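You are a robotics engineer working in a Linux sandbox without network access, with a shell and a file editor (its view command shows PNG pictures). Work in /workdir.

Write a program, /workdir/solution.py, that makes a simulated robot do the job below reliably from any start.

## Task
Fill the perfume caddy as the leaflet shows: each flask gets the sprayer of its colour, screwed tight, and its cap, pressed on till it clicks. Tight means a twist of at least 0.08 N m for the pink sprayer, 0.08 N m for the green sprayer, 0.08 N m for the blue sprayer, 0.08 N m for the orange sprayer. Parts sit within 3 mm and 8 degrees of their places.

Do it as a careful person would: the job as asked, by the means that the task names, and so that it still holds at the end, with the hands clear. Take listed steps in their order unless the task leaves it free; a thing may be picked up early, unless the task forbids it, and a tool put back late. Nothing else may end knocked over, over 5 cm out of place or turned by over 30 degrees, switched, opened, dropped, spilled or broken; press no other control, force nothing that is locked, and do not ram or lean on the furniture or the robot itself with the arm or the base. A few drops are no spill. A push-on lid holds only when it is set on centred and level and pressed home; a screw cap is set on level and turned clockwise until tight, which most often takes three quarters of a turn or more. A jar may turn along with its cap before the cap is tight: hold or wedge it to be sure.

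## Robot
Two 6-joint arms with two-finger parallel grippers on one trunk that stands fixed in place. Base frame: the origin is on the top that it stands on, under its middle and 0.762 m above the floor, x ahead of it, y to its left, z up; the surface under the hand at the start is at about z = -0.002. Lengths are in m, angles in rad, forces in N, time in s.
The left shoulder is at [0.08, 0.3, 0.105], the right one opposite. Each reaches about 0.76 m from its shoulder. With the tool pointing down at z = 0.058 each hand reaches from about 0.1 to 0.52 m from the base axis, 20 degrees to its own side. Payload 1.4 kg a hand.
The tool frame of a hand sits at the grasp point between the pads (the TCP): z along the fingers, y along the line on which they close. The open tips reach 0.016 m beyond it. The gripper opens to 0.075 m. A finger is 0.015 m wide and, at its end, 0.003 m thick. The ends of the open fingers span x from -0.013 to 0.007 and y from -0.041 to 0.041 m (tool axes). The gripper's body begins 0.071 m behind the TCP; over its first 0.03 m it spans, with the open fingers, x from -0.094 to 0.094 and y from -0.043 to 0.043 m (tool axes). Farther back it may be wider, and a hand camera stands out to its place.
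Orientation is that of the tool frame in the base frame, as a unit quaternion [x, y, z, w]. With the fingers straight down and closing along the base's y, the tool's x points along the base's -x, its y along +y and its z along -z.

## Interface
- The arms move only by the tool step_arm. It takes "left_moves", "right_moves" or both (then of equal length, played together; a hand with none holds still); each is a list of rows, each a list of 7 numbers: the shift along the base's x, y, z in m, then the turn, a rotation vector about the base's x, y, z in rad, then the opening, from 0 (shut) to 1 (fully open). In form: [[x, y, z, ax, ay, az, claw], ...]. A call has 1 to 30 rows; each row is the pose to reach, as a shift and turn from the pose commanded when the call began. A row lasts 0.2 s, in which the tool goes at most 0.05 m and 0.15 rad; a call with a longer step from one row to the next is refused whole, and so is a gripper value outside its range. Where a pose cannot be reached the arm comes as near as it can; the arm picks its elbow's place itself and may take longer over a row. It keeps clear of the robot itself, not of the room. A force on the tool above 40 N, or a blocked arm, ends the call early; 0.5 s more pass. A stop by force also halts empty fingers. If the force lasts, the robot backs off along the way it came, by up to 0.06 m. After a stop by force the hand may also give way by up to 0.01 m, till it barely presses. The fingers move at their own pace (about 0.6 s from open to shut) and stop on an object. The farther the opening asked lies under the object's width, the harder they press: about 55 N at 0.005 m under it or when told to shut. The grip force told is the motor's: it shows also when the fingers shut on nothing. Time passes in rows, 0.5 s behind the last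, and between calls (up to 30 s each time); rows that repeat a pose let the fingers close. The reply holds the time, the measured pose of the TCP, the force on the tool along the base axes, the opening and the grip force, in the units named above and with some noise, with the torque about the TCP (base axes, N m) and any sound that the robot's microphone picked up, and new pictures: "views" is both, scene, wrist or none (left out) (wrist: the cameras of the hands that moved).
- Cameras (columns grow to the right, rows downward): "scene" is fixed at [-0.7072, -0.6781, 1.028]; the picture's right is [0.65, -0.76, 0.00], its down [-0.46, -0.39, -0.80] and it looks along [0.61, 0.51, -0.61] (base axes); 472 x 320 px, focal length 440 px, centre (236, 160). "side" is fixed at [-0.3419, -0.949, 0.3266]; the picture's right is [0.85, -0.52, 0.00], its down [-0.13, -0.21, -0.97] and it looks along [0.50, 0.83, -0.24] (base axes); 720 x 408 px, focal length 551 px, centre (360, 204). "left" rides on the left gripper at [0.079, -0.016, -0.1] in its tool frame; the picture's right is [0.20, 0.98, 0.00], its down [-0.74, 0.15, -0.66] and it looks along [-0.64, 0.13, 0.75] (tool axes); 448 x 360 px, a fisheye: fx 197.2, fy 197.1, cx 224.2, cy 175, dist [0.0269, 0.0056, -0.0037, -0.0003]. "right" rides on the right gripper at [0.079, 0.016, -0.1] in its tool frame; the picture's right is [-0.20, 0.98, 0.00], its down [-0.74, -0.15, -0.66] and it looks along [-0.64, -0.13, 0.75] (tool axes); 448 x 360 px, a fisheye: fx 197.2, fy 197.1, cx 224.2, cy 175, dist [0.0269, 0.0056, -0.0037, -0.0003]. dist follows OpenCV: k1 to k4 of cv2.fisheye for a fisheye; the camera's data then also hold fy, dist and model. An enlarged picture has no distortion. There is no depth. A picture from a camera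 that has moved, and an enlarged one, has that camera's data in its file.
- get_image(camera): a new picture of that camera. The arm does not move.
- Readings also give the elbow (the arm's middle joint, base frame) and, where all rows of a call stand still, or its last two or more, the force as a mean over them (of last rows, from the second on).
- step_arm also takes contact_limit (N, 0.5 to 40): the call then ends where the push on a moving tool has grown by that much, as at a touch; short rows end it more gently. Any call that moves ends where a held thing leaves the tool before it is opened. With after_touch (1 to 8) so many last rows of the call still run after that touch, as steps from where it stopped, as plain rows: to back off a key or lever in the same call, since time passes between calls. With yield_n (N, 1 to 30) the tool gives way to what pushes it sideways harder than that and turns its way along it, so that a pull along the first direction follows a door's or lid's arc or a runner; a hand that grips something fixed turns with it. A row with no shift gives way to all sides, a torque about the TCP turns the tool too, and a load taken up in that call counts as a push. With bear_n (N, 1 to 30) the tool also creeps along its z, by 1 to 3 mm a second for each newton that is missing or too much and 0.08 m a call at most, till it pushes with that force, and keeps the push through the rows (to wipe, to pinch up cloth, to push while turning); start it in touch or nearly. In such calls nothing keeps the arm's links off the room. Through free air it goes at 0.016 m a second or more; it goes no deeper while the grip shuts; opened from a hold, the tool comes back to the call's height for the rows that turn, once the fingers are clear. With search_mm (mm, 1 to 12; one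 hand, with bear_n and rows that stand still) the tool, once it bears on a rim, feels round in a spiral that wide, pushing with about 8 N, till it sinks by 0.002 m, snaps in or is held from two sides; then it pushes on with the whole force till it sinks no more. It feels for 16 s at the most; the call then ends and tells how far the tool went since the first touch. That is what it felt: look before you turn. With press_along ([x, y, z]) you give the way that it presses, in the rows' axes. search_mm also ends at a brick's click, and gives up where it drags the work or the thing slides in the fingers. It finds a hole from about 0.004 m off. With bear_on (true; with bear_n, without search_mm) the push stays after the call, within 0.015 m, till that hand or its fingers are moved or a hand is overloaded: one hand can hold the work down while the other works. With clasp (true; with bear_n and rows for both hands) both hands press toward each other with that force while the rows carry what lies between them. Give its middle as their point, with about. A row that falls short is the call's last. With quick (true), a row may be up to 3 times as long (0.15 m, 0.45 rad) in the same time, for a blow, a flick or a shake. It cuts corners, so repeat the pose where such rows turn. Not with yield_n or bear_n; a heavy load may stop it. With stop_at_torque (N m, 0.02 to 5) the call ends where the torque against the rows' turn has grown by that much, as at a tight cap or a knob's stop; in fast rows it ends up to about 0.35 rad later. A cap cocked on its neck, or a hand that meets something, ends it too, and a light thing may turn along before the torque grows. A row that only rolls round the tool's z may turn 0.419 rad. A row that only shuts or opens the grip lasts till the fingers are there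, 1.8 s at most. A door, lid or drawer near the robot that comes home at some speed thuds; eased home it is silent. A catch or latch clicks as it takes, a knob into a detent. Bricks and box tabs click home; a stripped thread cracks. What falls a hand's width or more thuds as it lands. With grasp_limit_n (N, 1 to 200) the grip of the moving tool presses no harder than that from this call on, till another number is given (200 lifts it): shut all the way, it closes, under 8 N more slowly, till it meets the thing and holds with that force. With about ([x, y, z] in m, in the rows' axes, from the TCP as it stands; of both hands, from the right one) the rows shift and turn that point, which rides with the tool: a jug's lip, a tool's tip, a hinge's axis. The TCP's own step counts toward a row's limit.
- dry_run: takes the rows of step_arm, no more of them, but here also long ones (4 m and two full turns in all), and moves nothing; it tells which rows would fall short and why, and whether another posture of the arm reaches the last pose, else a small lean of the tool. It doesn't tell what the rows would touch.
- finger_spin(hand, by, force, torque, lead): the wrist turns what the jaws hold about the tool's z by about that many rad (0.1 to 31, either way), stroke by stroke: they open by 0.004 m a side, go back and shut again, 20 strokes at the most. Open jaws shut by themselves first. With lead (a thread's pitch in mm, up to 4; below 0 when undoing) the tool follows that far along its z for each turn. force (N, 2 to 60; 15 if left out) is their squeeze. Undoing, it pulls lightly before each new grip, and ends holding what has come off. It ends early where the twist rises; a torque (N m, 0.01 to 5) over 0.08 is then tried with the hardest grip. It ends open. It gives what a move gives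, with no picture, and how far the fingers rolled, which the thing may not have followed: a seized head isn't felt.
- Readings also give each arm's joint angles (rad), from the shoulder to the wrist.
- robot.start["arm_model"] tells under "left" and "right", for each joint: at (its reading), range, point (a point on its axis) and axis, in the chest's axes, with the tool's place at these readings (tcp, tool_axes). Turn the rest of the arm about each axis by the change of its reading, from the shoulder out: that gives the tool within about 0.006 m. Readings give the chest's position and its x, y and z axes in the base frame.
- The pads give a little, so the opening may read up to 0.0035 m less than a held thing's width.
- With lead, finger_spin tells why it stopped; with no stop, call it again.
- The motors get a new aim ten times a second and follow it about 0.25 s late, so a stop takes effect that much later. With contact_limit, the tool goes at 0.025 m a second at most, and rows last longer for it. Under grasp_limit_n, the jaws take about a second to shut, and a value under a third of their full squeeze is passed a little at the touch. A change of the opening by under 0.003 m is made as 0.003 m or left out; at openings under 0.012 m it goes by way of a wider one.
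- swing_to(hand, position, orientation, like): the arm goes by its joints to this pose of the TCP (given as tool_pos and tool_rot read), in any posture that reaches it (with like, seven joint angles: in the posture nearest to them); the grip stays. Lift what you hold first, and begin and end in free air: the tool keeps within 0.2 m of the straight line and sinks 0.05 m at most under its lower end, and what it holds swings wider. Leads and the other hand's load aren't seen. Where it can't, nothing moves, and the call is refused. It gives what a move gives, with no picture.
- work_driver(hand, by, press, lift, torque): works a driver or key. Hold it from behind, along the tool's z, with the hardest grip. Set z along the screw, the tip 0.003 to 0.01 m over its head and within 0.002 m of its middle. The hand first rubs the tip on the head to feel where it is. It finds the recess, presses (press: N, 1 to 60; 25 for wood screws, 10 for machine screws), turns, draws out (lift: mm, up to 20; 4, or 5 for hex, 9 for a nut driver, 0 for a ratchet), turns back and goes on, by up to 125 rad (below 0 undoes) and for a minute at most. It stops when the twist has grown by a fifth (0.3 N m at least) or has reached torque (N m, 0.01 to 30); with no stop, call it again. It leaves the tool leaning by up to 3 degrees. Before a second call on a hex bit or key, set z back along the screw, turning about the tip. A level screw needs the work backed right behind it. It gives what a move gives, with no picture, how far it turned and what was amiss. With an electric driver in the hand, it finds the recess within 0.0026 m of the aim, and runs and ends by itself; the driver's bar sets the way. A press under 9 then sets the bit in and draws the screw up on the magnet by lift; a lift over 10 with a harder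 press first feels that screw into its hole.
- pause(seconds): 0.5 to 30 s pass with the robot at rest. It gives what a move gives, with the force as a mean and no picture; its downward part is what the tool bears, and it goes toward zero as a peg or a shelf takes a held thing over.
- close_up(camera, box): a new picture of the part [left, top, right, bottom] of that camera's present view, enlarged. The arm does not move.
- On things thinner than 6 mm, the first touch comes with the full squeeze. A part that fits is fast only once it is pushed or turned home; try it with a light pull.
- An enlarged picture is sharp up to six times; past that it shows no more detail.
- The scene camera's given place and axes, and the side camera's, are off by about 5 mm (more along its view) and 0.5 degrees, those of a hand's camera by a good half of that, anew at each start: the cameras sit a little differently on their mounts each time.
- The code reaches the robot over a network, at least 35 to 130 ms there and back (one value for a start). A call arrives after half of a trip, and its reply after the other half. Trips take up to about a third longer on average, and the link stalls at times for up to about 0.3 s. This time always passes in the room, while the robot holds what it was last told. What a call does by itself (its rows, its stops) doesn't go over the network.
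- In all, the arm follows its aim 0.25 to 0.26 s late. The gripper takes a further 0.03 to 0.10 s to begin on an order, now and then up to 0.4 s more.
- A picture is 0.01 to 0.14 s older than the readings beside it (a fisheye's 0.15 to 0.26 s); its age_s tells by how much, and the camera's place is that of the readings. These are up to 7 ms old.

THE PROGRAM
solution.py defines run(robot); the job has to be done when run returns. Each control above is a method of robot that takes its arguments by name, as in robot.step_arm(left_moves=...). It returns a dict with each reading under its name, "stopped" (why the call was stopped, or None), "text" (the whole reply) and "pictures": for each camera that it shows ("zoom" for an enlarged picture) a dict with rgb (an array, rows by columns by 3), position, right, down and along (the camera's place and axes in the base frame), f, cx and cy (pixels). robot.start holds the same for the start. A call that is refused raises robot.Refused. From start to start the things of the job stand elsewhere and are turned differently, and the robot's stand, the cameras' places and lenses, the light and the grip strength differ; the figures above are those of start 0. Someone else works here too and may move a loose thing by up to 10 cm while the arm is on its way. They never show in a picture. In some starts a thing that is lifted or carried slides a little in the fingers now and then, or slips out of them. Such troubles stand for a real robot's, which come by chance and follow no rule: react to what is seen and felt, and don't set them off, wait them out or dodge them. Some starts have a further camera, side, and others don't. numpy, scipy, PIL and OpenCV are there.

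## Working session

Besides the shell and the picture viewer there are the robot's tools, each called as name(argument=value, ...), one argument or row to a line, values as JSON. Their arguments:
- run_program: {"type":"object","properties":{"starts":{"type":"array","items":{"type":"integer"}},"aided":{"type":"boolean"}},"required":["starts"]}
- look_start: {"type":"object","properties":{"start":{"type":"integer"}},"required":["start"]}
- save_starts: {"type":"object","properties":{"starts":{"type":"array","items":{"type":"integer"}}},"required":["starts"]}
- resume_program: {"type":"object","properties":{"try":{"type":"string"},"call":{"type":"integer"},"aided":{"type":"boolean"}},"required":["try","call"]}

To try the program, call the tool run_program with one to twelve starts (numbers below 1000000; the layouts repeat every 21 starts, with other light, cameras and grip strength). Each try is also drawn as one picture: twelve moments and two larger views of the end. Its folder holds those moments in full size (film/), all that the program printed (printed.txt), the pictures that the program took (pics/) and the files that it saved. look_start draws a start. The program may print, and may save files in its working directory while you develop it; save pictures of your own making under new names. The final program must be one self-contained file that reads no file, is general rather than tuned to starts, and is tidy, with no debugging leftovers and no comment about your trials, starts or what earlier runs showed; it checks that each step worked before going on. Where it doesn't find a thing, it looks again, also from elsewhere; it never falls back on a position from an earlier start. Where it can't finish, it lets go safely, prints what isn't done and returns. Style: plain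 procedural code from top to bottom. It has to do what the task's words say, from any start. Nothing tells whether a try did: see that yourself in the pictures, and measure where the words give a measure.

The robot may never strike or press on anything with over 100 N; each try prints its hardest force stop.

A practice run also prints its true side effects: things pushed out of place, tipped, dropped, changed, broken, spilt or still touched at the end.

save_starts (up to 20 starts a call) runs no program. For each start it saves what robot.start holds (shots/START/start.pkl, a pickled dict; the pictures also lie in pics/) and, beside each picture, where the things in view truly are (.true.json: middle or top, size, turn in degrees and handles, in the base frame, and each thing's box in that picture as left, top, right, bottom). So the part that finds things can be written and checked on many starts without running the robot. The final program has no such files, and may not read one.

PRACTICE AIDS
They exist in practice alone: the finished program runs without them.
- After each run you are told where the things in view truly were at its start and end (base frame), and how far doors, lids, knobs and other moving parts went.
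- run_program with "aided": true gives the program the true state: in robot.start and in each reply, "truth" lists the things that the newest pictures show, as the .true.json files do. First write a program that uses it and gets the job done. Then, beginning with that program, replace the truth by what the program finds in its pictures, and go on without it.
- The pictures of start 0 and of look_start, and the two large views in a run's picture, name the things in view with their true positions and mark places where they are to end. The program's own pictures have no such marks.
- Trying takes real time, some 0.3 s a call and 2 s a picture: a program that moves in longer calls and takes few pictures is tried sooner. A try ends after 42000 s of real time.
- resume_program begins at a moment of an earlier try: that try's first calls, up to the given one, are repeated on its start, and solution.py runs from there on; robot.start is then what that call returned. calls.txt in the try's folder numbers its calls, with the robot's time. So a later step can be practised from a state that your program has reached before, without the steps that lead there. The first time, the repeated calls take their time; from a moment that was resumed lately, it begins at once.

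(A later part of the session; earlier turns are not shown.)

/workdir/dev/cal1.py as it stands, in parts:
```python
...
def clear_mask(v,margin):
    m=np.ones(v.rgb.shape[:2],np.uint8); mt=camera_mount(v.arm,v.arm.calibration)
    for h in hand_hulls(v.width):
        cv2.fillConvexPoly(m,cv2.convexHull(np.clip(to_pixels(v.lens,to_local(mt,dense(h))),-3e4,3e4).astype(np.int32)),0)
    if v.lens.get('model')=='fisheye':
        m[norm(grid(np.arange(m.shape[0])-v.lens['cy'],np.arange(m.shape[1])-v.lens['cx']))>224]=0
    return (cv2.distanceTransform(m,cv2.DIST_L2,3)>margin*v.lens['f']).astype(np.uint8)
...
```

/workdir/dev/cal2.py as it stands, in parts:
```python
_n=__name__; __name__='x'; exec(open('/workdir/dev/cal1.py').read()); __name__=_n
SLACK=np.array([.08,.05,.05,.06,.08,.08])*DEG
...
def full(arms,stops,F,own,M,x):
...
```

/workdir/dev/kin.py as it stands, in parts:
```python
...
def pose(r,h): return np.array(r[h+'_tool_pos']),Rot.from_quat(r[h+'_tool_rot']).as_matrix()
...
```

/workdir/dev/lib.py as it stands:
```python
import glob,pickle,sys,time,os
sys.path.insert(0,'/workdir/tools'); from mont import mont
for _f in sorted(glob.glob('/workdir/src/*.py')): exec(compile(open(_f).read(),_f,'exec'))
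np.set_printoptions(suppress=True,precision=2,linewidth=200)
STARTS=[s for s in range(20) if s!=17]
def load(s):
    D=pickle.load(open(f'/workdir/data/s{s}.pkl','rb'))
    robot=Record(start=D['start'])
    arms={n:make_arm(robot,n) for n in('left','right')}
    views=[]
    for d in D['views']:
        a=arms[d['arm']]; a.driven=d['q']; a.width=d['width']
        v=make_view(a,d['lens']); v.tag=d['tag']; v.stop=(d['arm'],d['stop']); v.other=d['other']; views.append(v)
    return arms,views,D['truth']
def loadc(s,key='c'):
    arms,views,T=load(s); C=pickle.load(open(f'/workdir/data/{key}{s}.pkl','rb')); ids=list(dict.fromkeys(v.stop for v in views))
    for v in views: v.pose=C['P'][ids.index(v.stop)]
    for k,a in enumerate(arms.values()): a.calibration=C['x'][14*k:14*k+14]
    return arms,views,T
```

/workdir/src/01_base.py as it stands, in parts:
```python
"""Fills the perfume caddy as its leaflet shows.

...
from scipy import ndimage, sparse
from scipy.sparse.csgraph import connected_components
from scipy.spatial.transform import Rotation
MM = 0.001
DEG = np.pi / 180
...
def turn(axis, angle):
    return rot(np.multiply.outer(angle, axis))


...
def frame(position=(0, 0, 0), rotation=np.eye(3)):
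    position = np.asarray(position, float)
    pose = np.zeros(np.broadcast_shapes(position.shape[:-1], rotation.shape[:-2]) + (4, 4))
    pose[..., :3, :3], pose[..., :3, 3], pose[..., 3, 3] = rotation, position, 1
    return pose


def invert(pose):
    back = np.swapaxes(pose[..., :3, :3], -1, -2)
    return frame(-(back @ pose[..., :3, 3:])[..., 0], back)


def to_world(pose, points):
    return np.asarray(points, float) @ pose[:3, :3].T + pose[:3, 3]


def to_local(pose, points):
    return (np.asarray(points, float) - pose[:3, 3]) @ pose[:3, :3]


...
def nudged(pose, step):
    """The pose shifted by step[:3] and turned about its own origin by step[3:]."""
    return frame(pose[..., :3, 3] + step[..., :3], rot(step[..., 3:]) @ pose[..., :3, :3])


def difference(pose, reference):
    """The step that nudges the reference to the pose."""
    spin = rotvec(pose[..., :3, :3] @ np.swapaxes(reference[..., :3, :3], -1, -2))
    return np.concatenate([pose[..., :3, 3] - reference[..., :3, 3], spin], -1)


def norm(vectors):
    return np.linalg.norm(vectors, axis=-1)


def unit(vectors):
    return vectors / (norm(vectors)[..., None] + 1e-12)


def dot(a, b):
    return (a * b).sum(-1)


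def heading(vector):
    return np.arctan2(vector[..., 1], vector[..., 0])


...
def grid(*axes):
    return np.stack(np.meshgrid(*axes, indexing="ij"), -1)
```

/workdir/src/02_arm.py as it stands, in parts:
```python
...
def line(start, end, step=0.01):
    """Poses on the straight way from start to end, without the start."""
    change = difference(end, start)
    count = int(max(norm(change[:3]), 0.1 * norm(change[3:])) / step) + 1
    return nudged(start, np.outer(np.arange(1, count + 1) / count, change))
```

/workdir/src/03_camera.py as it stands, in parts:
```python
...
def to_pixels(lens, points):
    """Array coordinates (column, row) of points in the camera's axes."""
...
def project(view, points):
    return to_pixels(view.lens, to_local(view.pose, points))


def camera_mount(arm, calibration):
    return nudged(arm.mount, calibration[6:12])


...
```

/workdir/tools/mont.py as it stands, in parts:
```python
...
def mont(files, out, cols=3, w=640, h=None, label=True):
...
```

View /tmp/flask.png

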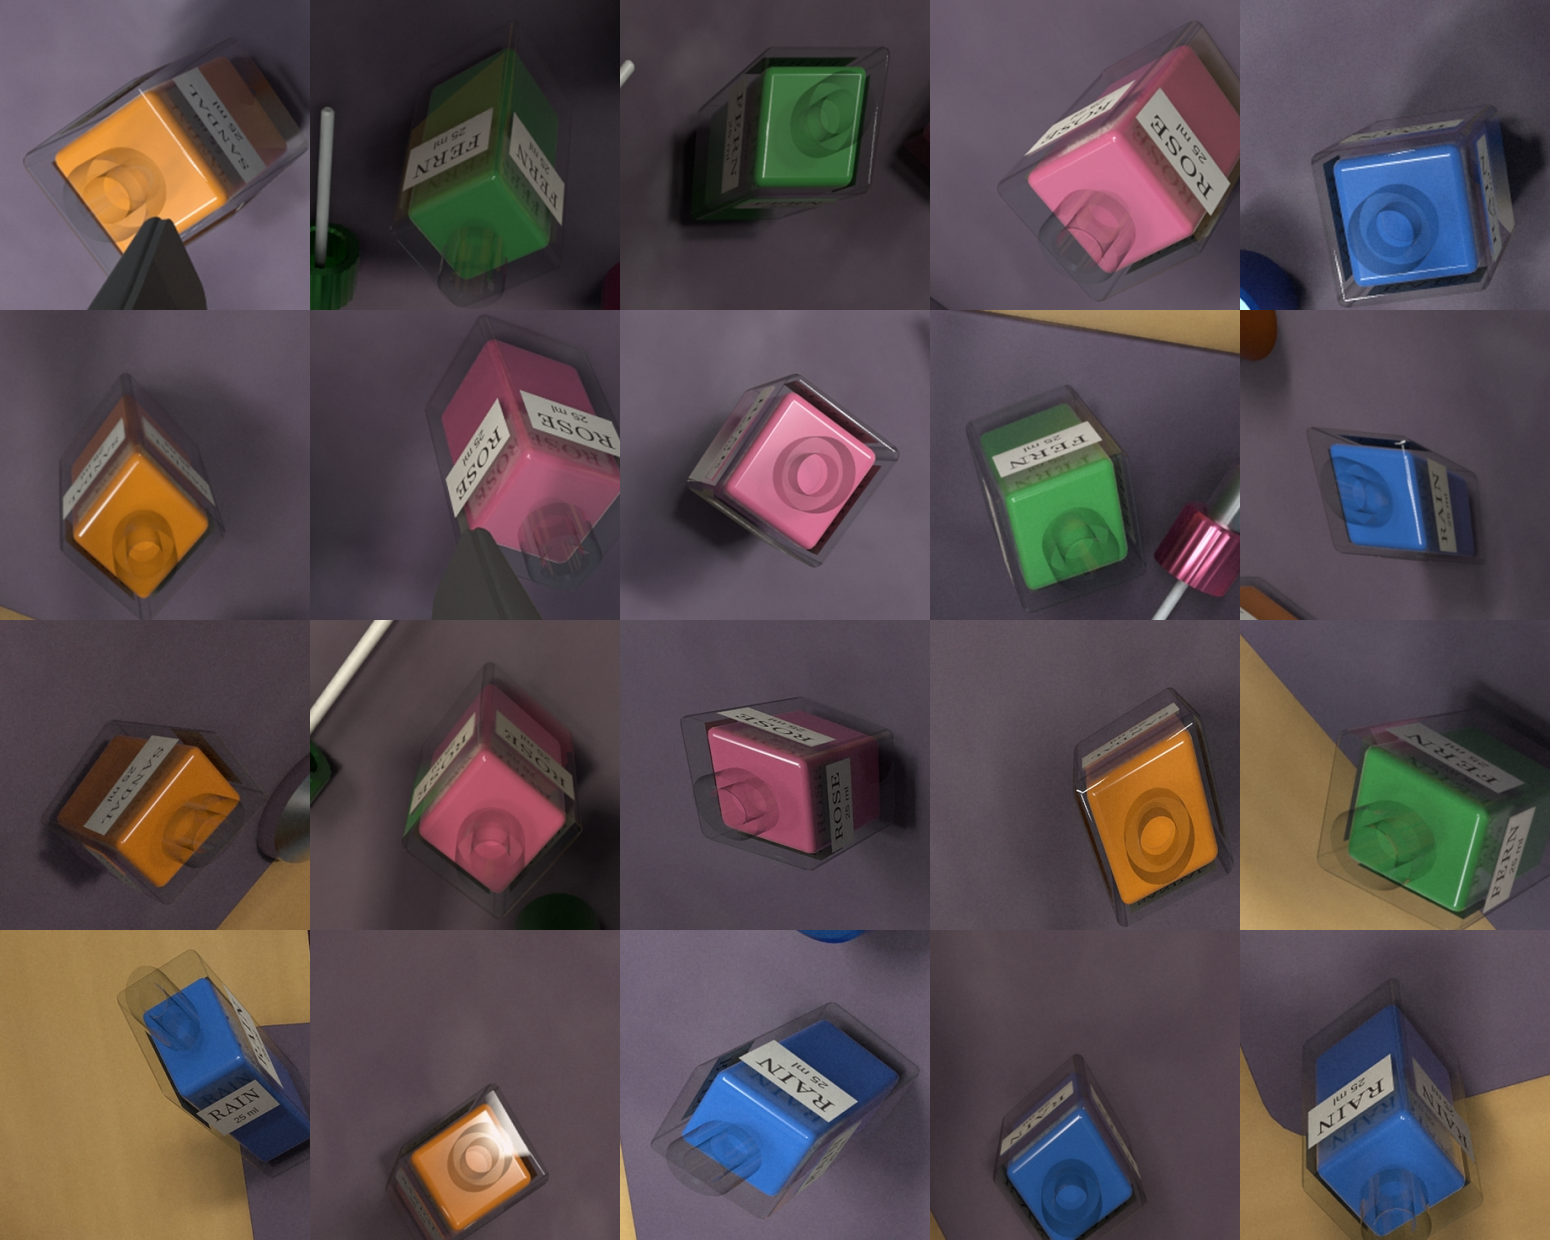

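View /tmp/sprayer.png

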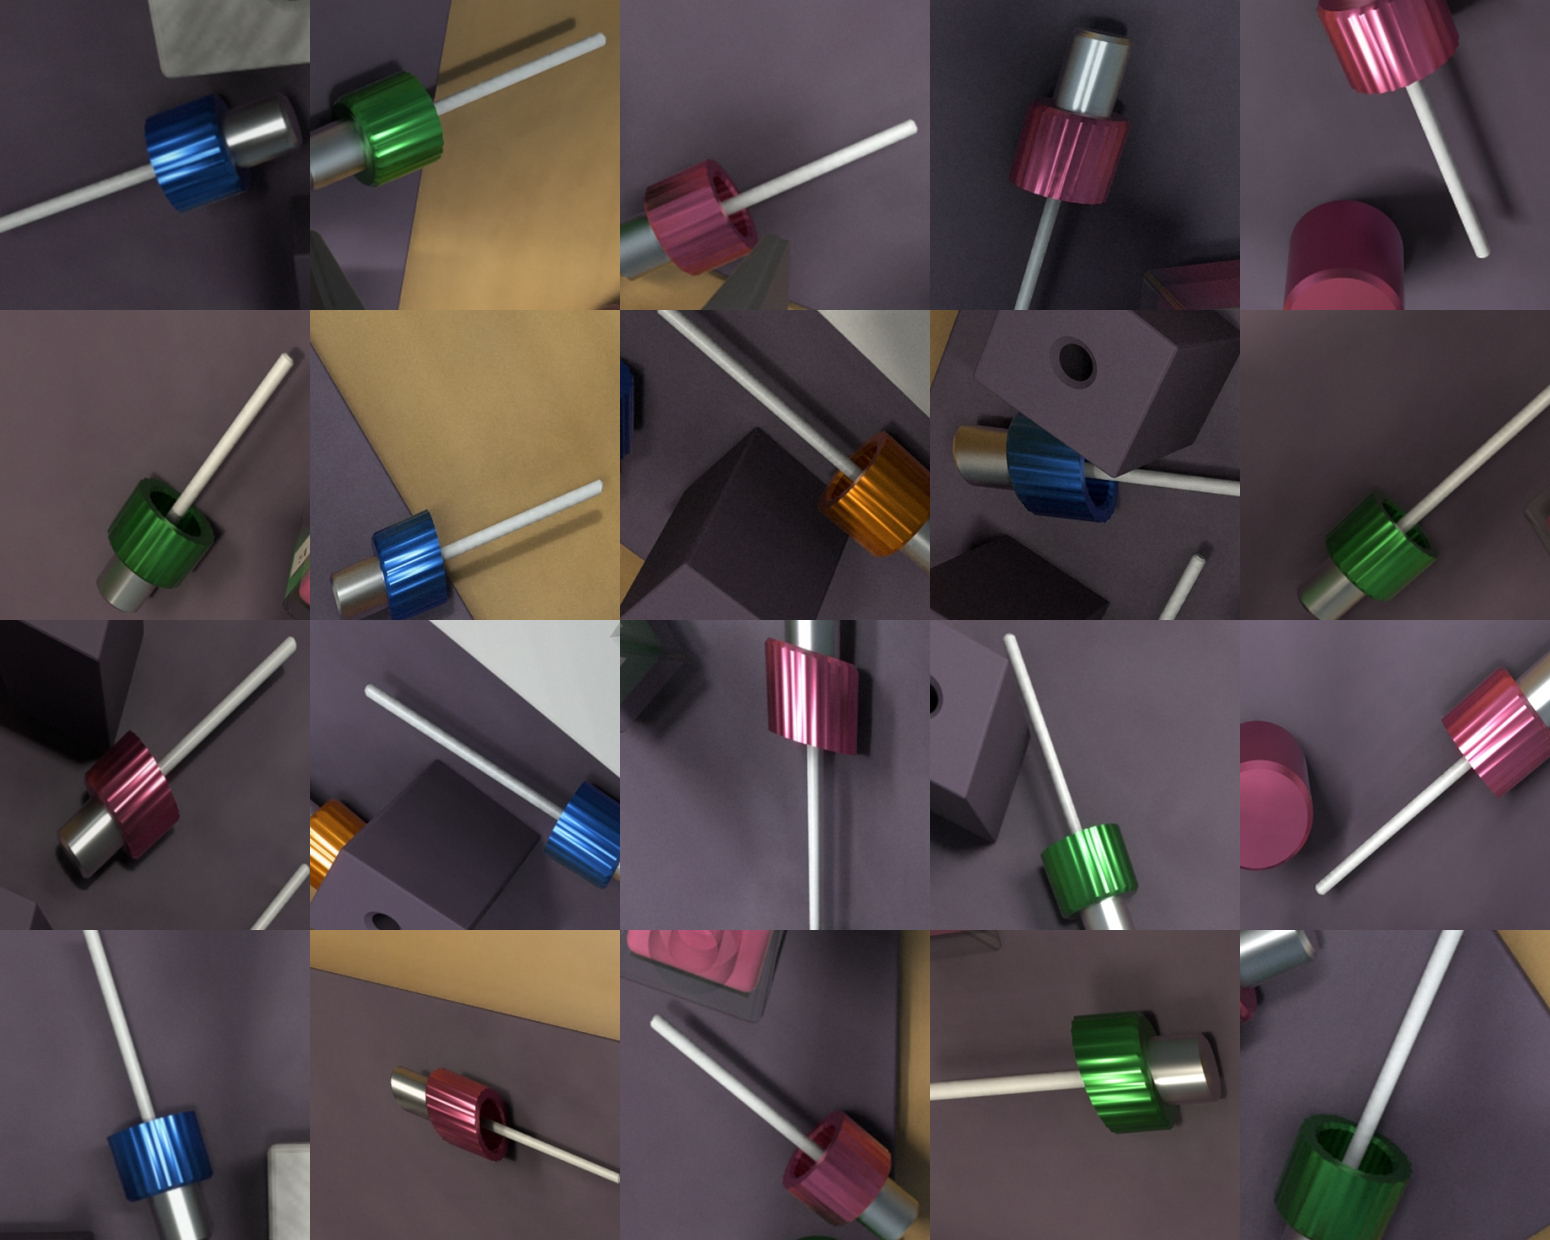

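```bash
cd /workdir && cat > /tmp/a.py <<'E'
exec(open('dev/lib.py').read())
A={'cap':[],'funnel':[],'dropper':[]}
rng=np.random.default_rng(0)
for s in (0,3,4,5,9,12,13,14,16,18):
    arms,views,T=loadc(s)
    for v in views:
        k=v.tag.split()[-1]
        if k in A and norm(v.pose[:3,3]-T[v.tag]['centre'])<.33 and (k!='cap' or T[v.tag]['tilt']>5 or rng.random()<.1): A[k].append(v.rgb[...,::-1])
L=[]
for k in A:
    i=rng.choice(len(A[k]),12,replace=False); L+=[A[k][j][80:-80,80:-80] for j in i]
mont(L,f'/tmp/m.png',6,230)
E
python3 /tmp/a.py
```

```text
(no output)
```

View /tmp/m.png

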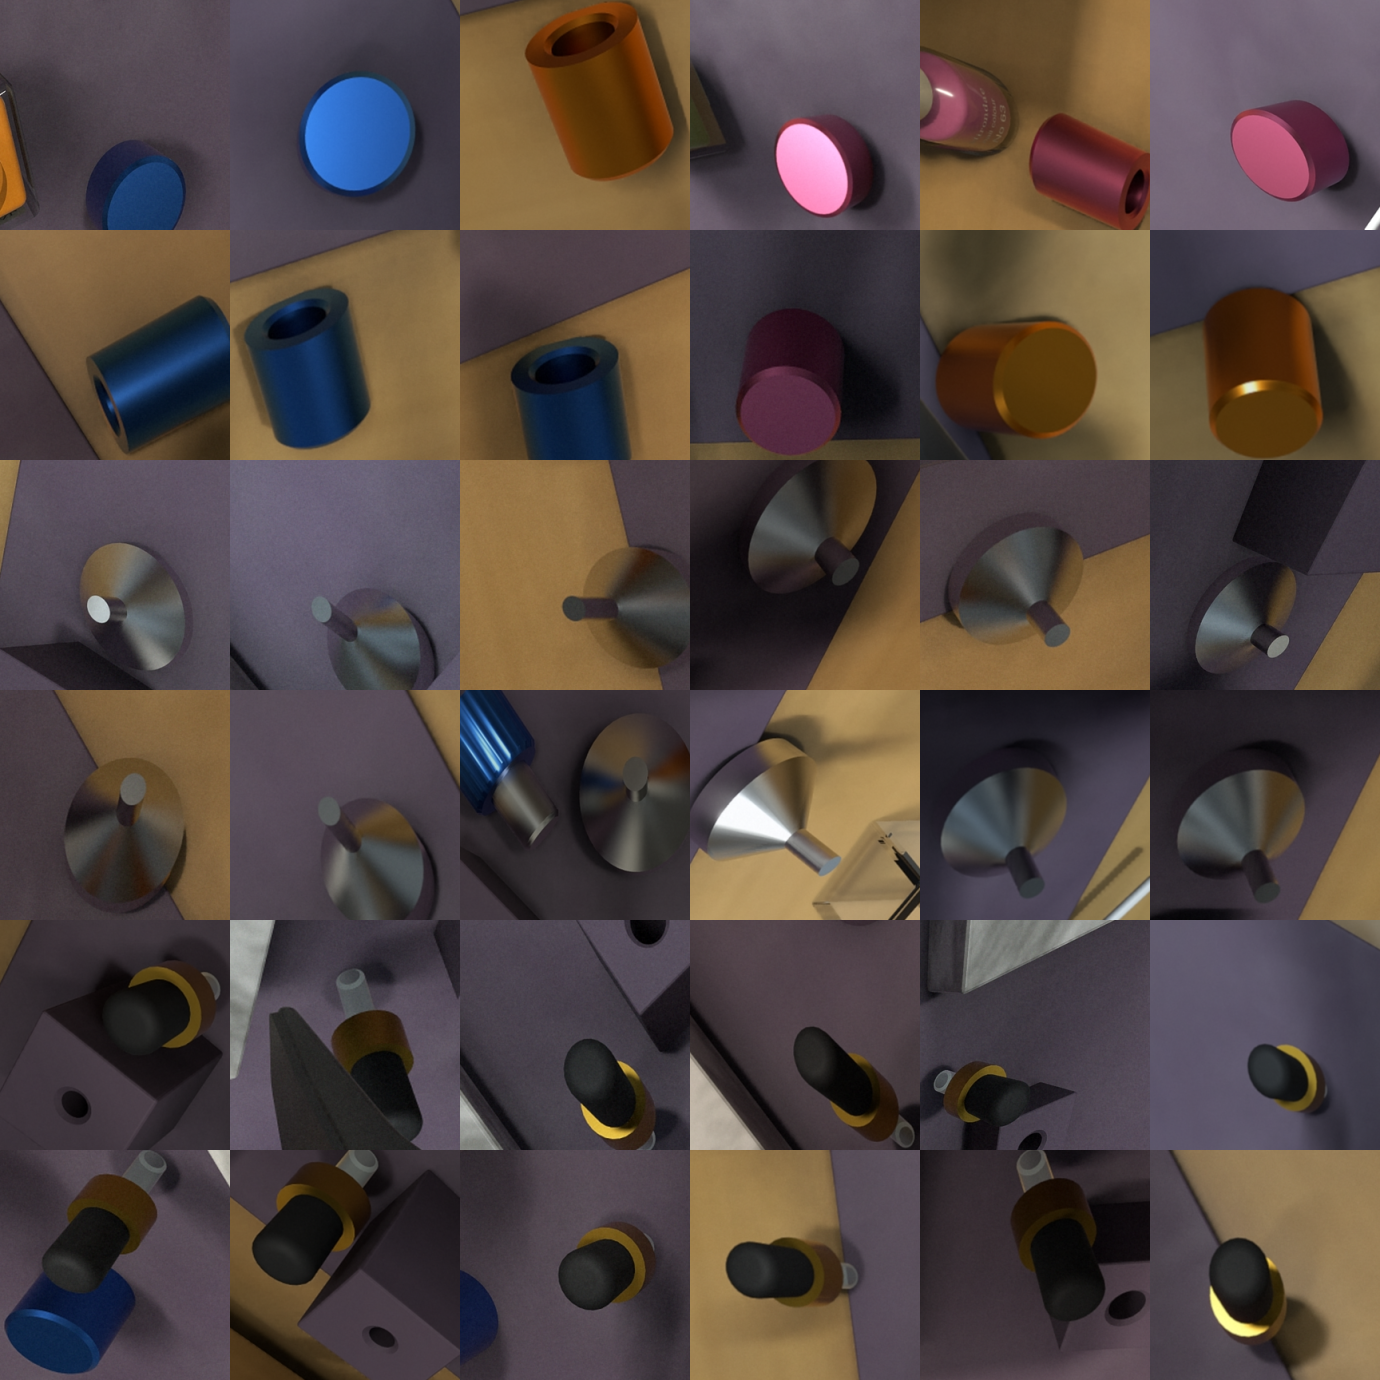

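```bash
cd /workdir && cat > /tmp/a.py <<'E'
__name__='x'; exec(open('dev/cal1.py').read())
def ortho(views,pose,xr,yr,res):
    P=to_world(pose,grid(np.arange(*xr,res),np.arange(*yr,res),[0])[:,:,0].transpose(1,0,2)[::-1]); S=[]
    for v in views:
        if not hasattr(v,'m'): v.m=clear_mask(v,.02)
        u=project(v,P).astype(np.float32); im=cv2.remap(v.rgb,u,None,cv2.INTER_LINEAR).astype(np.float32)
        im[(cv2.remap(v.m,u,None,cv2.INTER_NEAREST)==0)|(norm(P-v.pose[:3,3])>.4)]=np.nan; S.append(im)
    return np.nan_to_num(np.nanmean(S,0)).astype(np.uint8)[...,::-1].copy()
def gridl(im,xr,yr,res,st=.02):
    for x in np.arange(np.ceil(xr[0]/st)*st,xr[1],st): c=int((x-xr[0])/res); cv2.line(im,(c,0),(c,8),(0,255,255)); cv2.putText(im,'%d'%round(x*1000),(c-10,20),0,.35,(0,255,255))
    for y in np.arange(np.ceil(yr[0]/st)*st,yr[1],st): c=im.shape[0]-1-int((y-yr[0])/res); cv2.line(im,(0,c),(8,c),(0,255,255)); cv2.putText(im,'%d'%round(y*1000),(10,c+4),0,.35,(0,255,255))
    return im
L=[]
for s in STARTS:
    T=pickle.load(open(f'data/s{s}.pkl','rb'))['truth']
    c=T['perfume caddy']; P=frame(c['centre'],turn(Z,c['yaw']*DEG))
    print(s,c['size'],[(k[:12],(to_local(P,t['centre'])*1000).round().tolist(),t['yaw']-c['yaw'],t['size']) for k,t in T.items() if 'board' in k or 'chest' in k or 'leaf' in k or 'drawer' in k])
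for s in (12,3):
    arms,views,T=loadc(s); c=T['perfume caddy']; R=turn(Z,c['yaw']*DEG)
    if s==12: a=((-.16,.16),(-.055,.055),.0002); L.append(gridl(ortho([v for v in views if v.tag=='tile'],frame([*c['centre'][:2],c['foot_top_z'][0]+.03],R),*a),*a))
    a=((-.56,.36),(-.14,.24),.000575); L.append(gridl(ortho([v for v in views if v.tag in('wide','tile')],frame([*c['centre'][:2],c['foot_top_z'][0]+.05],R),*a),*a,.05)[:400])
mont(L,'/tmp/m.png',1,1600)
E
python3 /tmp/a.py 2>&1 | grep -v -i warn
```

```text
0 [0.295, 0.086, 0.035] [('purple work ', [-93.0, 20.0, 5.0], 0.0, [0.82, 0.25, 0.056])]
1 [0.295, 0.086, 0.035] [('purple work ', [-93.0, 20.0, 4.0], 0.0, [0.82, 0.25, 0.056])]
2 [0.295, 0.086, 0.035] [('purple work ', [-93.0, 19.0, 4.0], 0.0, [0.82, 0.25, 0.056])]
3 [0.295, 0.086, 0.035] [('purple work ', [-93.0, 21.0, 4.0], 0.0, [0.82, 0.25, 0.056])]
4 [0.295, 0.086, 0.035] [('purple work ', [-92.0, 20.0, 5.0], 0.0, [0.82, 0.25, 0.056])]
5 [0.295, 0.086, 0.035] [('purple work ', [-92.0, 20.0, 4.0], 0.0, [0.82, 0.25, 0.056])]
6 [0.295, 0.086, 0.035] [('purple work ', [-92.0, 19.0, 5.0], 0.0, [0.82, 0.25, 0.056])]
7 [0.295, 0.086, 0.035] [('purple work ', [-93.0, 20.0, 4.0], 0.0, [0.82, 0.25, 0.056])]
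8 [0.295, 0.086, 0.035] [('purple work ', [-92.0, 20.0, 5.0], 0.0, [0.82, 0.25, 0.056])]
9 [0.295, 0.086, 0.035] [('purple work ', [-93.0, 21.0, 4.0], 0.0, [0.82, 0.25, 0.056])]
10 [0.295, 0.086, 0.035] [('purple work ', [-92.0, 19.0, 5.0], 0.0, [0.82, 0.25, 0.056])]
11 [0.295, 0.086, 0.035] [('purple work ', [-93.0, 20.0, 4.0], 0.0, [0.82, 0.25, 0.056])]
12 [0.295, 0.086, 0.035] [('purple work ', [-93.0, 20.0, 5.0], 0.0, [0.82, 0.25, 0.056])]
13 [0.295, 0.086, 0.035] [('purple work ', [-92.0, 20.0, 4.0], 0.0, [0.82, 0.25, 0.056])]
14 [0.295, 0.086, 0.035] [('purple work ', [-93.0, 20.0, 5.0], 0.0, [0.82, 0.25, 0.056])]
15 [0.295, 0.086, 0.035] [('purple work ', [-92.0, 19.0, 4.0], 0.0, [0.82, 0.25, 0.056])]
16 [0.295, 0.086, 0.035] [('purple work ', [-92.0, 20.0, 5.0], 0.0, [0.82, 0.25, 0.056])]
18 [0.295, 0.086, 0.035] [('purple work ', [-93.0, 19.0, 5.0], 0.0, [0.82, 0.25, 0.056])]
19 [0.295, 0.086, 0.035] [('purple work ', [-92.0, 21.0, 5.0], 0.0, [0.82, 0.25, 0.056])]
```

View /tmp/m.png

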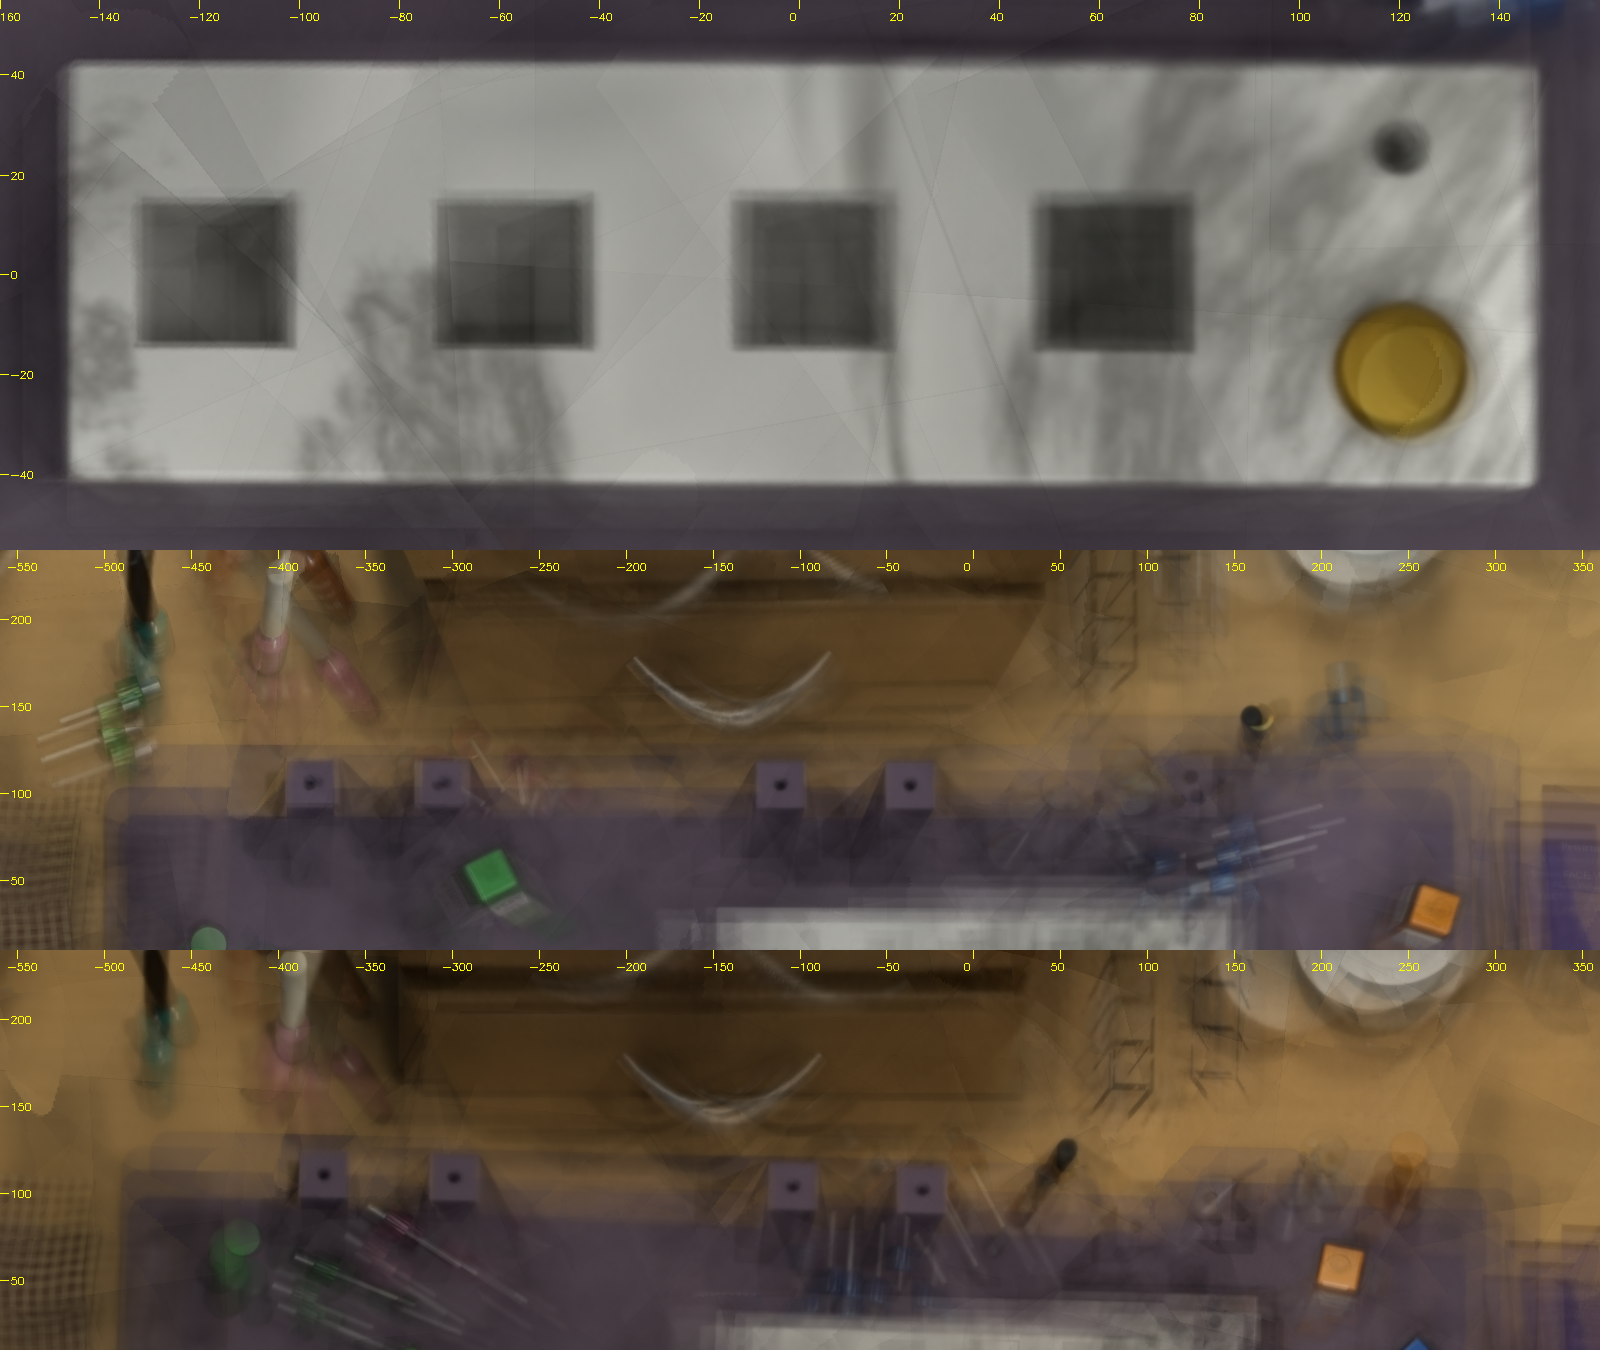

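```bash
cd /workdir && sed -i 's/^from scipy.sparse.csgraph import connected_components/from scipy.sparse.csgraph import connected_components\nfrom scipy.spatial import ConvexHull/' src/01_base.py && cat > src/04_shapes.py <<'E'


# ---------------------------------------------------------------- shapes (given in mm)

COLOURS = ("pink", "green", "blue", "orange")
PAINTS = (None, *COLOURS, "white", "black", "gold", "steel", "purple")


def box(x, y, z):
    return grid(x, y, z).reshape(-1, 3).astype(float)


def lathe(*profile, at=(0, 0), sides=24):
    """Corners of the body of revolution with the given (radius, height) pairs."""
    angles = np.arange(sides) * 2 * np.pi / sides
    return np.array([(at[0] + r * np.cos(a), at[1] + r * np.sin(a), z) for r, z in profile for a in angles])


def solid(corners, paint=None, opaque=True, spacing=3.0):
    """A convex piece. Its edge samples hold a point, a direction and both faces' normals."""
    corners = np.asarray(corners, float) * MM
    hull = ConvexHull(corners)
    samples = [np.zeros((0, 4, 3))]
    for (face, corner), other in np.ndenumerate(hull.neighbors):
        first, second = hull.equations[[face, other], :3]
        if spacing and other > face and first @ second < 0.9999:
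            a, b = corners[np.delete(hull.simplices[face], corner)]
            count = max(1, round(norm(b - a) / (spacing * MM)))
            if norm(b - a) > 0.3 * MM:
                samples.append([(a + (b - a) * (k + 0.5) / count, unit(b - a), first, second) for k in range(count)])
    middle = (corners.min(0) + corners.max(0)) / 2
    return Record(corners=corners, planes=np.unique(hull.equations.round(7) + 0.0, axis=0), paint=paint,
                  opaque=opaque, samples=np.vstack(samples), middle=middle, radius=norm(corners - middle).max())


def marking(corners, paint=None, spacing=3.0):
    """A flat outline on a top face, such as the mouth of a hole."""
    piece = solid(np.vstack([corners, corners - 0.02 * Z]), paint, False, spacing)
    piece.samples = piece.samples[piece.samples[:, 2:, 2].max(1) > 0.9]
    return piece


def make_body(name, solids, pose=np.eye(4), **more):
    counts = [len(piece.samples) for piece in solids]
    corners = np.vstack([piece.corners for piece in solids])
    return Record(name=name, solids=solids, pose=pose, corners=corners, radius=norm(corners).max(),
                  samples=np.vstack([piece.samples for piece in solids]),
                  paints=np.repeat([PAINTS.index(piece.paint) for piece in solids], counts), **more)


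def placed(body, pose):
    return Record(**{**vars(body), "pose": pose})


def flask_solids(colour):
    label = box((13.98, 14.1), (-12, 12), (-6, 8))
    return [solid(box((-14, 14), (-14, 14), (-34, 24)), opaque=False, spacing=0),
            solid(lathe((7.5, 24), (7.5, 34)), opaque=False, spacing=0),
            solid(box((-11.5, 11.5), (-11.5, 11.5), (-29, 16)), colour),
            *[solid(label @ turn(Z, k * np.pi / 2), "white") for k in range(4)]]


def sprayer_solids(colour):
    return [solid(lathe((10.7, -7), (10.7, 7)), colour),
            solid(lathe((6, 7), (6, 21), (5, 22)), "steel"),
            solid(lathe((1.75, -54), (1.75, -7), sides=12), "white")]


def cap_solids(colour):
    return [solid(lathe((12, -14), (12, 12.5), (10.7, 13.7)), colour),
            solid(lathe((6, -14.02), (6, -14)), opaque=False)]


def funnel_solids(_):
    return [solid(lathe((16.5, -18), (16.5, -12), (3, 6), sides=36), "steel"),
            solid(lathe((3, 6), (3, 18), sides=12))]


def dropper_solids(_):
    return [solid(lathe((8.5, -4.5), (8.5, 5.5)), "gold"),
            solid(lathe((6, 5.5), (6, 23), (5.3, 25), (3.5, 26.3), (0.5, 26.5), sides=16), "black"),
            solid(lathe((3.5, -26.5), (3.5, -4.5), sides=12))]


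POCKETS = dict(zip(COLOURS, (-117.0, -57.0, 3.0, 63.0)))
BOSS, HOLE = (120.0, -19.0), (120.0, 25.0)


def caddy_solids():
    return [solid(box((-147.5, 147.5), (-43, 43), (-30, 0)), "white", spacing=8),
            solid(lathe((12.5, 0), (12.5, 5), at=BOSS), "gold"),
            marking(lathe((5.5, 0), at=HOLE, sides=16)),
            *[marking(box((x - 15.8, x + 15.8), (-15.8, 15.8), (0,)), spacing=5) for x in POCKETS.values()]]


def finger_piece(*sections):
    """Corners of a finger's stretch from (z, x of its slanted edge, thickness) sections."""
    return np.vstack([box((back, 7), (0, thickness), (z,)) for z, back, thickness in sections])


FINGER_SECTIONS = [(16, -4, 3), (-15, -33, 8), (-35, -57, 16), (-48, -95, 23), (-68, -95, 23)]
FINGERS = [make_body("finger", [solid(finger_piece(*pair) * [1, side, 1], "black")
                                for pair in zip(FINGER_SECTIONS, FINGER_SECTIONS[1:])]) for side in (-1, 1)]
PALM = make_body("palm", [solid(box((-90, 9), (-45, 45), (-86, -66))),
                          solid(lathe((30, -190), (30, -86), at=(-44, 0), sides=12)),
                          solid(box((-91, -70), (-20, 20), (-113, -86)))])


def hand_bodies(pose, width):
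    return [placed(PALM, pose)] + [placed(finger, pose @ frame(side * width / 2 * Y))
                                   for finger, side in zip(FINGERS, (-1, 1))]


def hidden(points, eye, bodies, margin=-0.25 * MM):
    """Which points have a body, grown by the margin, between them and the eye."""
    covered = np.zeros(len(points), bool)
    for body in bodies:
        start, origin = to_local(body.pose, points), to_local(body.pose, eye)
        way = origin - start
        for piece in body.solids:
            if not piece.opaque:
                continue
            share = np.clip(dot(piece.middle - start, way) / dot(way, way), 0, 1)
            near = ~covered & (norm(start + share[:, None] * way - piece.middle) < piece.radius + margin)
            if near.any():
                height = start[near] @ piece.planes[:, :3].T + piece.planes[:, 3] - margin
                rate = way[near] @ piece.planes[:, :3].T + 1e-12
                enter = np.where(rate < 0, -height / rate, 0).max(1)
                covered[near] = np.where(rate > 0, -height / rate, 1).min(1) > np.maximum(enter, 0)
    return covered
E
cat > src/05_edges.py <<'E'


# ---------------------------------------------------------------- matching shapes to pictures

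def look_up(image, pixels):
    flat = pixels.reshape(-1, 2).astype(np.float32)
    sheet = np.pad(flat, ((0, 512 - len(flat) % 512), (0, 0))).reshape(-1, 512, 2)
    values = cv2.remap(image, sheet, None, cv2.INTER_LINEAR, borderMode=cv2.BORDER_REPLICATE)
    return values.reshape((-1,) + image.shape[2:])[:len(flat)].reshape(pixels.shape[:-1] + image.shape[2:])


def in_picture(view, points):
    local = to_local(view.pose, points)
    pixels = to_pixels(view.lens, local)
    return ((pixels > 3) & (pixels < np.array(view.rgb.shape[1::-1]) - 4)).all(-1) & (unit(local)[..., 2] > 0.47)


def own_hand(view):
    return hand_bodies(view.pose @ invert(camera_mount(view.arm, view.arm.calibration)), view.width)


def outline(view, body, others=()):
    """The body's edge samples that the view shows, with their directions across the edges."""
    eye = view.pose[:3, 3]
    points, along, first, second = np.moveaxis(body.samples @ body.pose[:3, :3].T, 1, 0)
    points = points + body.pose[:3, 3]
    sight = unit(eye - points)
    facing = (dot(first, sight) > 0).astype(int) + (dot(second, sight) > 0)
    shown = ((facing == 1) | (facing == 2) & (dot(first, second) < 0.85)) & (np.abs(dot(along, sight)) < 0.95)
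    shown &= in_picture(view, points)
    shown[shown] = ~hidden(points[shown], eye, [body, *others])
    shown[shown] = ~hidden(points[shown], eye, own_hand(view), 1.5 * MM)
    across = unit(np.cross(along, sight))
    across *= np.sign(dot(across, first + second))[:, None]
    return Record(points=points[shown], along=along[shown], across=across[shown], index=np.flatnonzero(shown),
                  paints=np.where(facing == 1, body.paints, 0)[shown],
                  grain=(norm(eye - points) / view.lens["f"])[shown])


STEPS = np.linspace(-1, 1, 49)


def edge_profiles(view, edges, reach):
    """How much the picture looks like the edge, at STEPS of the reach across each sample."""
    middle = project(view, edges.points)
    across = project(view, edges.points + edges.across * reach) - middle
    along = project(view, edges.points + edges.along * 0.5 * MM) - middle
    pixels = middle[:, None] + across[:, None] * STEPS[:, None]
    rgb = np.mean([look_up(view.rgb, pixels + k * along[:, None]) for k in (-1, 0, 1)], 0, dtype=np.float32)
    blur = max(1.0, 0.7 * np.median(edges.grain) / (reach * (STEPS[1] - STEPS[0])))
    slope = norm(ndimage.gaussian_filter1d(np.log(rgb + 15), blur, axis=1, order=1, mode="nearest")) * 2.5 * blur
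    before, after = np.roll(slope, 1, 1), np.roll(slope, -1, 1)
    peak = (slope > before) & (slope >= after) & (np.abs(STEPS) < 0.99)
    edges.offsets = reach * (STEPS + peak * (STEPS[1] - STEPS[0]) * (after - before) / (4 * slope - 2 * (after + before) + 1e-9))
    edges.strength = peak * slope ** 2 / (slope ** 2 + 0.12 ** 2 + (0.3 * slope.max(1, keepdims=True)) ** 2)
    return edges


def gather_edges(views, body, reach, others=()):
    found = []
    for number, view in enumerate(views):
        edges = outline(view, body, others)
        if len(edges.points) > 5:
            edges.view = np.full(len(edges.points), number)
            found.append(vars(edge_profiles(view, edges, reach)))
    return Record(**{key: np.concatenate([each[key] for each in found]) for key in found[0]}) if found else None


def nearest_edges(edges, expected, tolerance):
    """Offset and weight of the best picture edge near where each sample is expected."""
    tolerance = np.hypot(tolerance, 0.7 * edges.grain)
    merit = edges.strength * np.exp(-0.5 * ((edges.offsets - expected[:, None]) / tolerance[:, None]) ** 2)
    best = np.arange(len(merit)), merit.argmax(1)
    return edges.offsets[best], merit[best]


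def edge_noise(edges):
    return 4 * np.hypot(0.15 * MM, 0.4 * edges.grain)


def levers(edges, origin):
    return np.c_[edges.across, np.cross(edges.points - origin, edges.across)]


def refine(body, views, spread, reaches=(4 * MM, 2 * MM), others=()):
    """Moves the body onto the edges in the views, about as far as the spread allows."""
    prior, support = body.pose, 0.0
    for reach in reaches:
        edges = gather_edges(views, body, reach, others)
        if edges is None:
            return 0.0
        slopes, step = levers(edges, body.pose[:3, 3]), np.zeros(6)
        for tolerance in np.geomspace(0.5, 0.12, 10) * reach:
            offsets, merit = nearest_edges(edges, slopes @ step, tolerance)
            weighted = slopes.T * merit / edge_noise(edges) ** 2
            step = np.linalg.solve(weighted @ slopes + np.diag(spread ** -2.0),
                                   weighted @ offsets - difference(body.pose, prior) / spread ** 2)
        body.pose, support = nudged(body.pose, step), merit.mean()
    return support
E
cat >> dev/lib.py <<'E'
def draw(v,bodies,others=(),scale=1,crop=None):
    im=cv2.resize((255*(v.rgb[...,::-1]/255.)**.75).astype(np.uint8),None,fx=scale,fy=scale,interpolation=cv2.INTER_CUBIC)
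    for b in bodies:
        e=outline(v,b,others)
        for u in (project(v,e.points)+.5)*scale-.5: cv2.circle(im,tuple((u*8).round().astype(int)),7,(0,255,255),-1,cv2.LINE_AA,3)
    if crop is not None:
        u=project(v,to_world(bodies[0].pose,bodies[0].corners))*scale; lo=np.clip(u.min(0)-crop,0,np.array(im.shape[1::-1])-9).astype(int); hi=np.maximum(u.max(0)+crop,lo+8).astype(int); im=im[lo[1]:hi[1],lo[0]:hi[0]]
    return im
def kind_of(n): return n.split()[-1]
def truth_pose(t):
    k=kind_of(t['name']); R=turn(Z,t['yaw']*DEG)
    if k=='caddy': return frame([*t['centre'][:2],np.mean([t['foot_top_z'][0]+.03,t['centre'][2]+.0125,t['foot_top_z'][1]-.005])],R)
    return frame(t['centre'],R)
E
cat > /tmp/a.py <<'E'
exec(open('dev/lib.py').read())
G={}
for s in STARTS:
    arms,views,T=loadc(s); P=truth_pose(T['perfume caddy']); best=None; t=time.time()
    W=[v for v in views if v.tag=='wide']
    for a in np.arange(-3,3.1,1)*DEG:
        c=make_body('caddy',caddy_solids(),frame(rotation=turn(Z,a))@P)
        sc=refine(c,W,np.r_[.01,.01,.005,.01,.01,.03],(8*MM,4*MM))
        if best is None or sc>best[0]: best=(sc,c)
    c=best[1]; sc=refine(c,[v for v in views if v.tag!='wide'],np.r_[.01,.01,.005,.01,.01,.03])
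    a=heading(c.pose[:3,3])-heading(P[:3,3]); d=difference(c.pose,frame(rotation=turn(Z,a))@P)
    print(s,round(best[0],2),round(sc,2),round(a/DEG,2),d[:3]*1000,d[3:]/DEG,[round(x.calibration[0]/DEG,2) for x in arms.values()],round(time.time()-t,1)); G[s]=c.pose
    if s==3: mont([draw(v,[c],scale=1.5) for v in views if v.tag=='tile' and len(outline(v,c).points)>100][:6],'/tmp/m.png',3,560)
pickle.dump(G,open('data/caddy.pkl','wb'))
E
python3 /tmp/a.py
```

```text
0 0.68 0.54 -0.58 [-3.02  1.61 -7.88] [-0.28  0.98  1.44] [np.float64(0.23), np.float64(0.84)] 1.2
1 0.64 0.56 -2.41 [-8.71  6.39 -0.08] [-0.14  1.03  0.48] [np.float64(-1.41), np.float64(-1.79)] 1.2
2 0.65 0.55 2.09 [ 5.27 -2.59 -4.86] [-0.37  0.78  0.17] [np.float64(1.4), np.float64(2.09)] 1.1
3 0.62 0.56 -0.99 [ 0.7  -0.37 -3.48] [ 0.13  0.84 -0.58] [np.float64(-2.15), np.float64(-1.06)] 1.2
4 0.62 0.53 -0.27 [-1.57  0.95 -1.23] [ 0.04  1.41 -0.24] [np.float64(0.57), np.float64(0.37)] 1.1
5 0.63 0.58 1.05 [ 1.06 -0.67 -6.34] [-0.32  1.36  0.16] [np.float64(1.37), np.float64(1.91)] 1.1
6 0.63 0.53 2.31 [ 4.12 -1.82 -4.01] [-0.35  0.6   1.  ] [np.float64(2.34), np.float64(3.22)] 1.1
7 0.64 0.55 0.01 [ 4.01 -1.95 -8.21] [-0.24  0.61  0.14] [np.float64(-0.14), np.float64(-0.05)] 1.2
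8 0.62 0.5 0.27 [ 0.41 -0.21 -2.93] [ 0.29  1.43 -1.44] [np.float64(-1.07), np.float64(-1.44)] 1.2
9 0.66 0.53 -0.82 [-6.42  3.35 -0.78] [-0.13  1.08  0.17] [np.float64(-0.17), np.float64(-0.72)] 1.2
10 0.62 0.47 -0.63 [-9.91  4.61  2.33] [-0.06  1.44  1.49] [np.float64(0.63), np.float64(0.98)] 1.2
11 0.63 0.58 0.21 [ 3.41 -2.56 -2.91] [-0.07  0.77  0.09] [np.float64(-0.3), np.float64(0.28)] 1.2
12 0.64 0.53 -0.07 [ 1.12 -0.71 -2.16] [ 0.02  1.08 -0.34] [np.float64(-0.2), np.float64(-0.75)] 1.2
13 0.63 0.52 -0.4 [-2.5   1.55  0.6 ] [ 0.04  1.19 -0.4 ] [np.float64(-0.16), np.float64(-0.83)] 1.2
14 0.62 0.5 -2.38 [-7.14  4.04 -0.46] [ 0.13  1.83 -0.14] [np.float64(-1.97), np.float64(-1.47)] 1.3
15 0.65 0.48 -2.31 [-9.89  5.17 -2.51] [-0.11  1.74  0.23] [np.float64(-1.81), np.float64(-1.54)] 1.2
16 0.64 0.54 -0.95 [ 4.4  -2.44 -8.16] [-0.47  0.39 -0.45] [np.float64(-1.23), np.float64(-1.52)] 1.2
18 0.61 0.55 -0.03 [-1.96  1.26 -4.8 ] [-0.32  0.55  0.74] [np.float64(0.27), np.float64(0.46)] 1.2
19 0.4 0.3 -3.26 [-4.92  3.5   1.72] [-0.1   1.48  2.77] [np.float64(-0.43), np.float64(0.17)] 1.2
```

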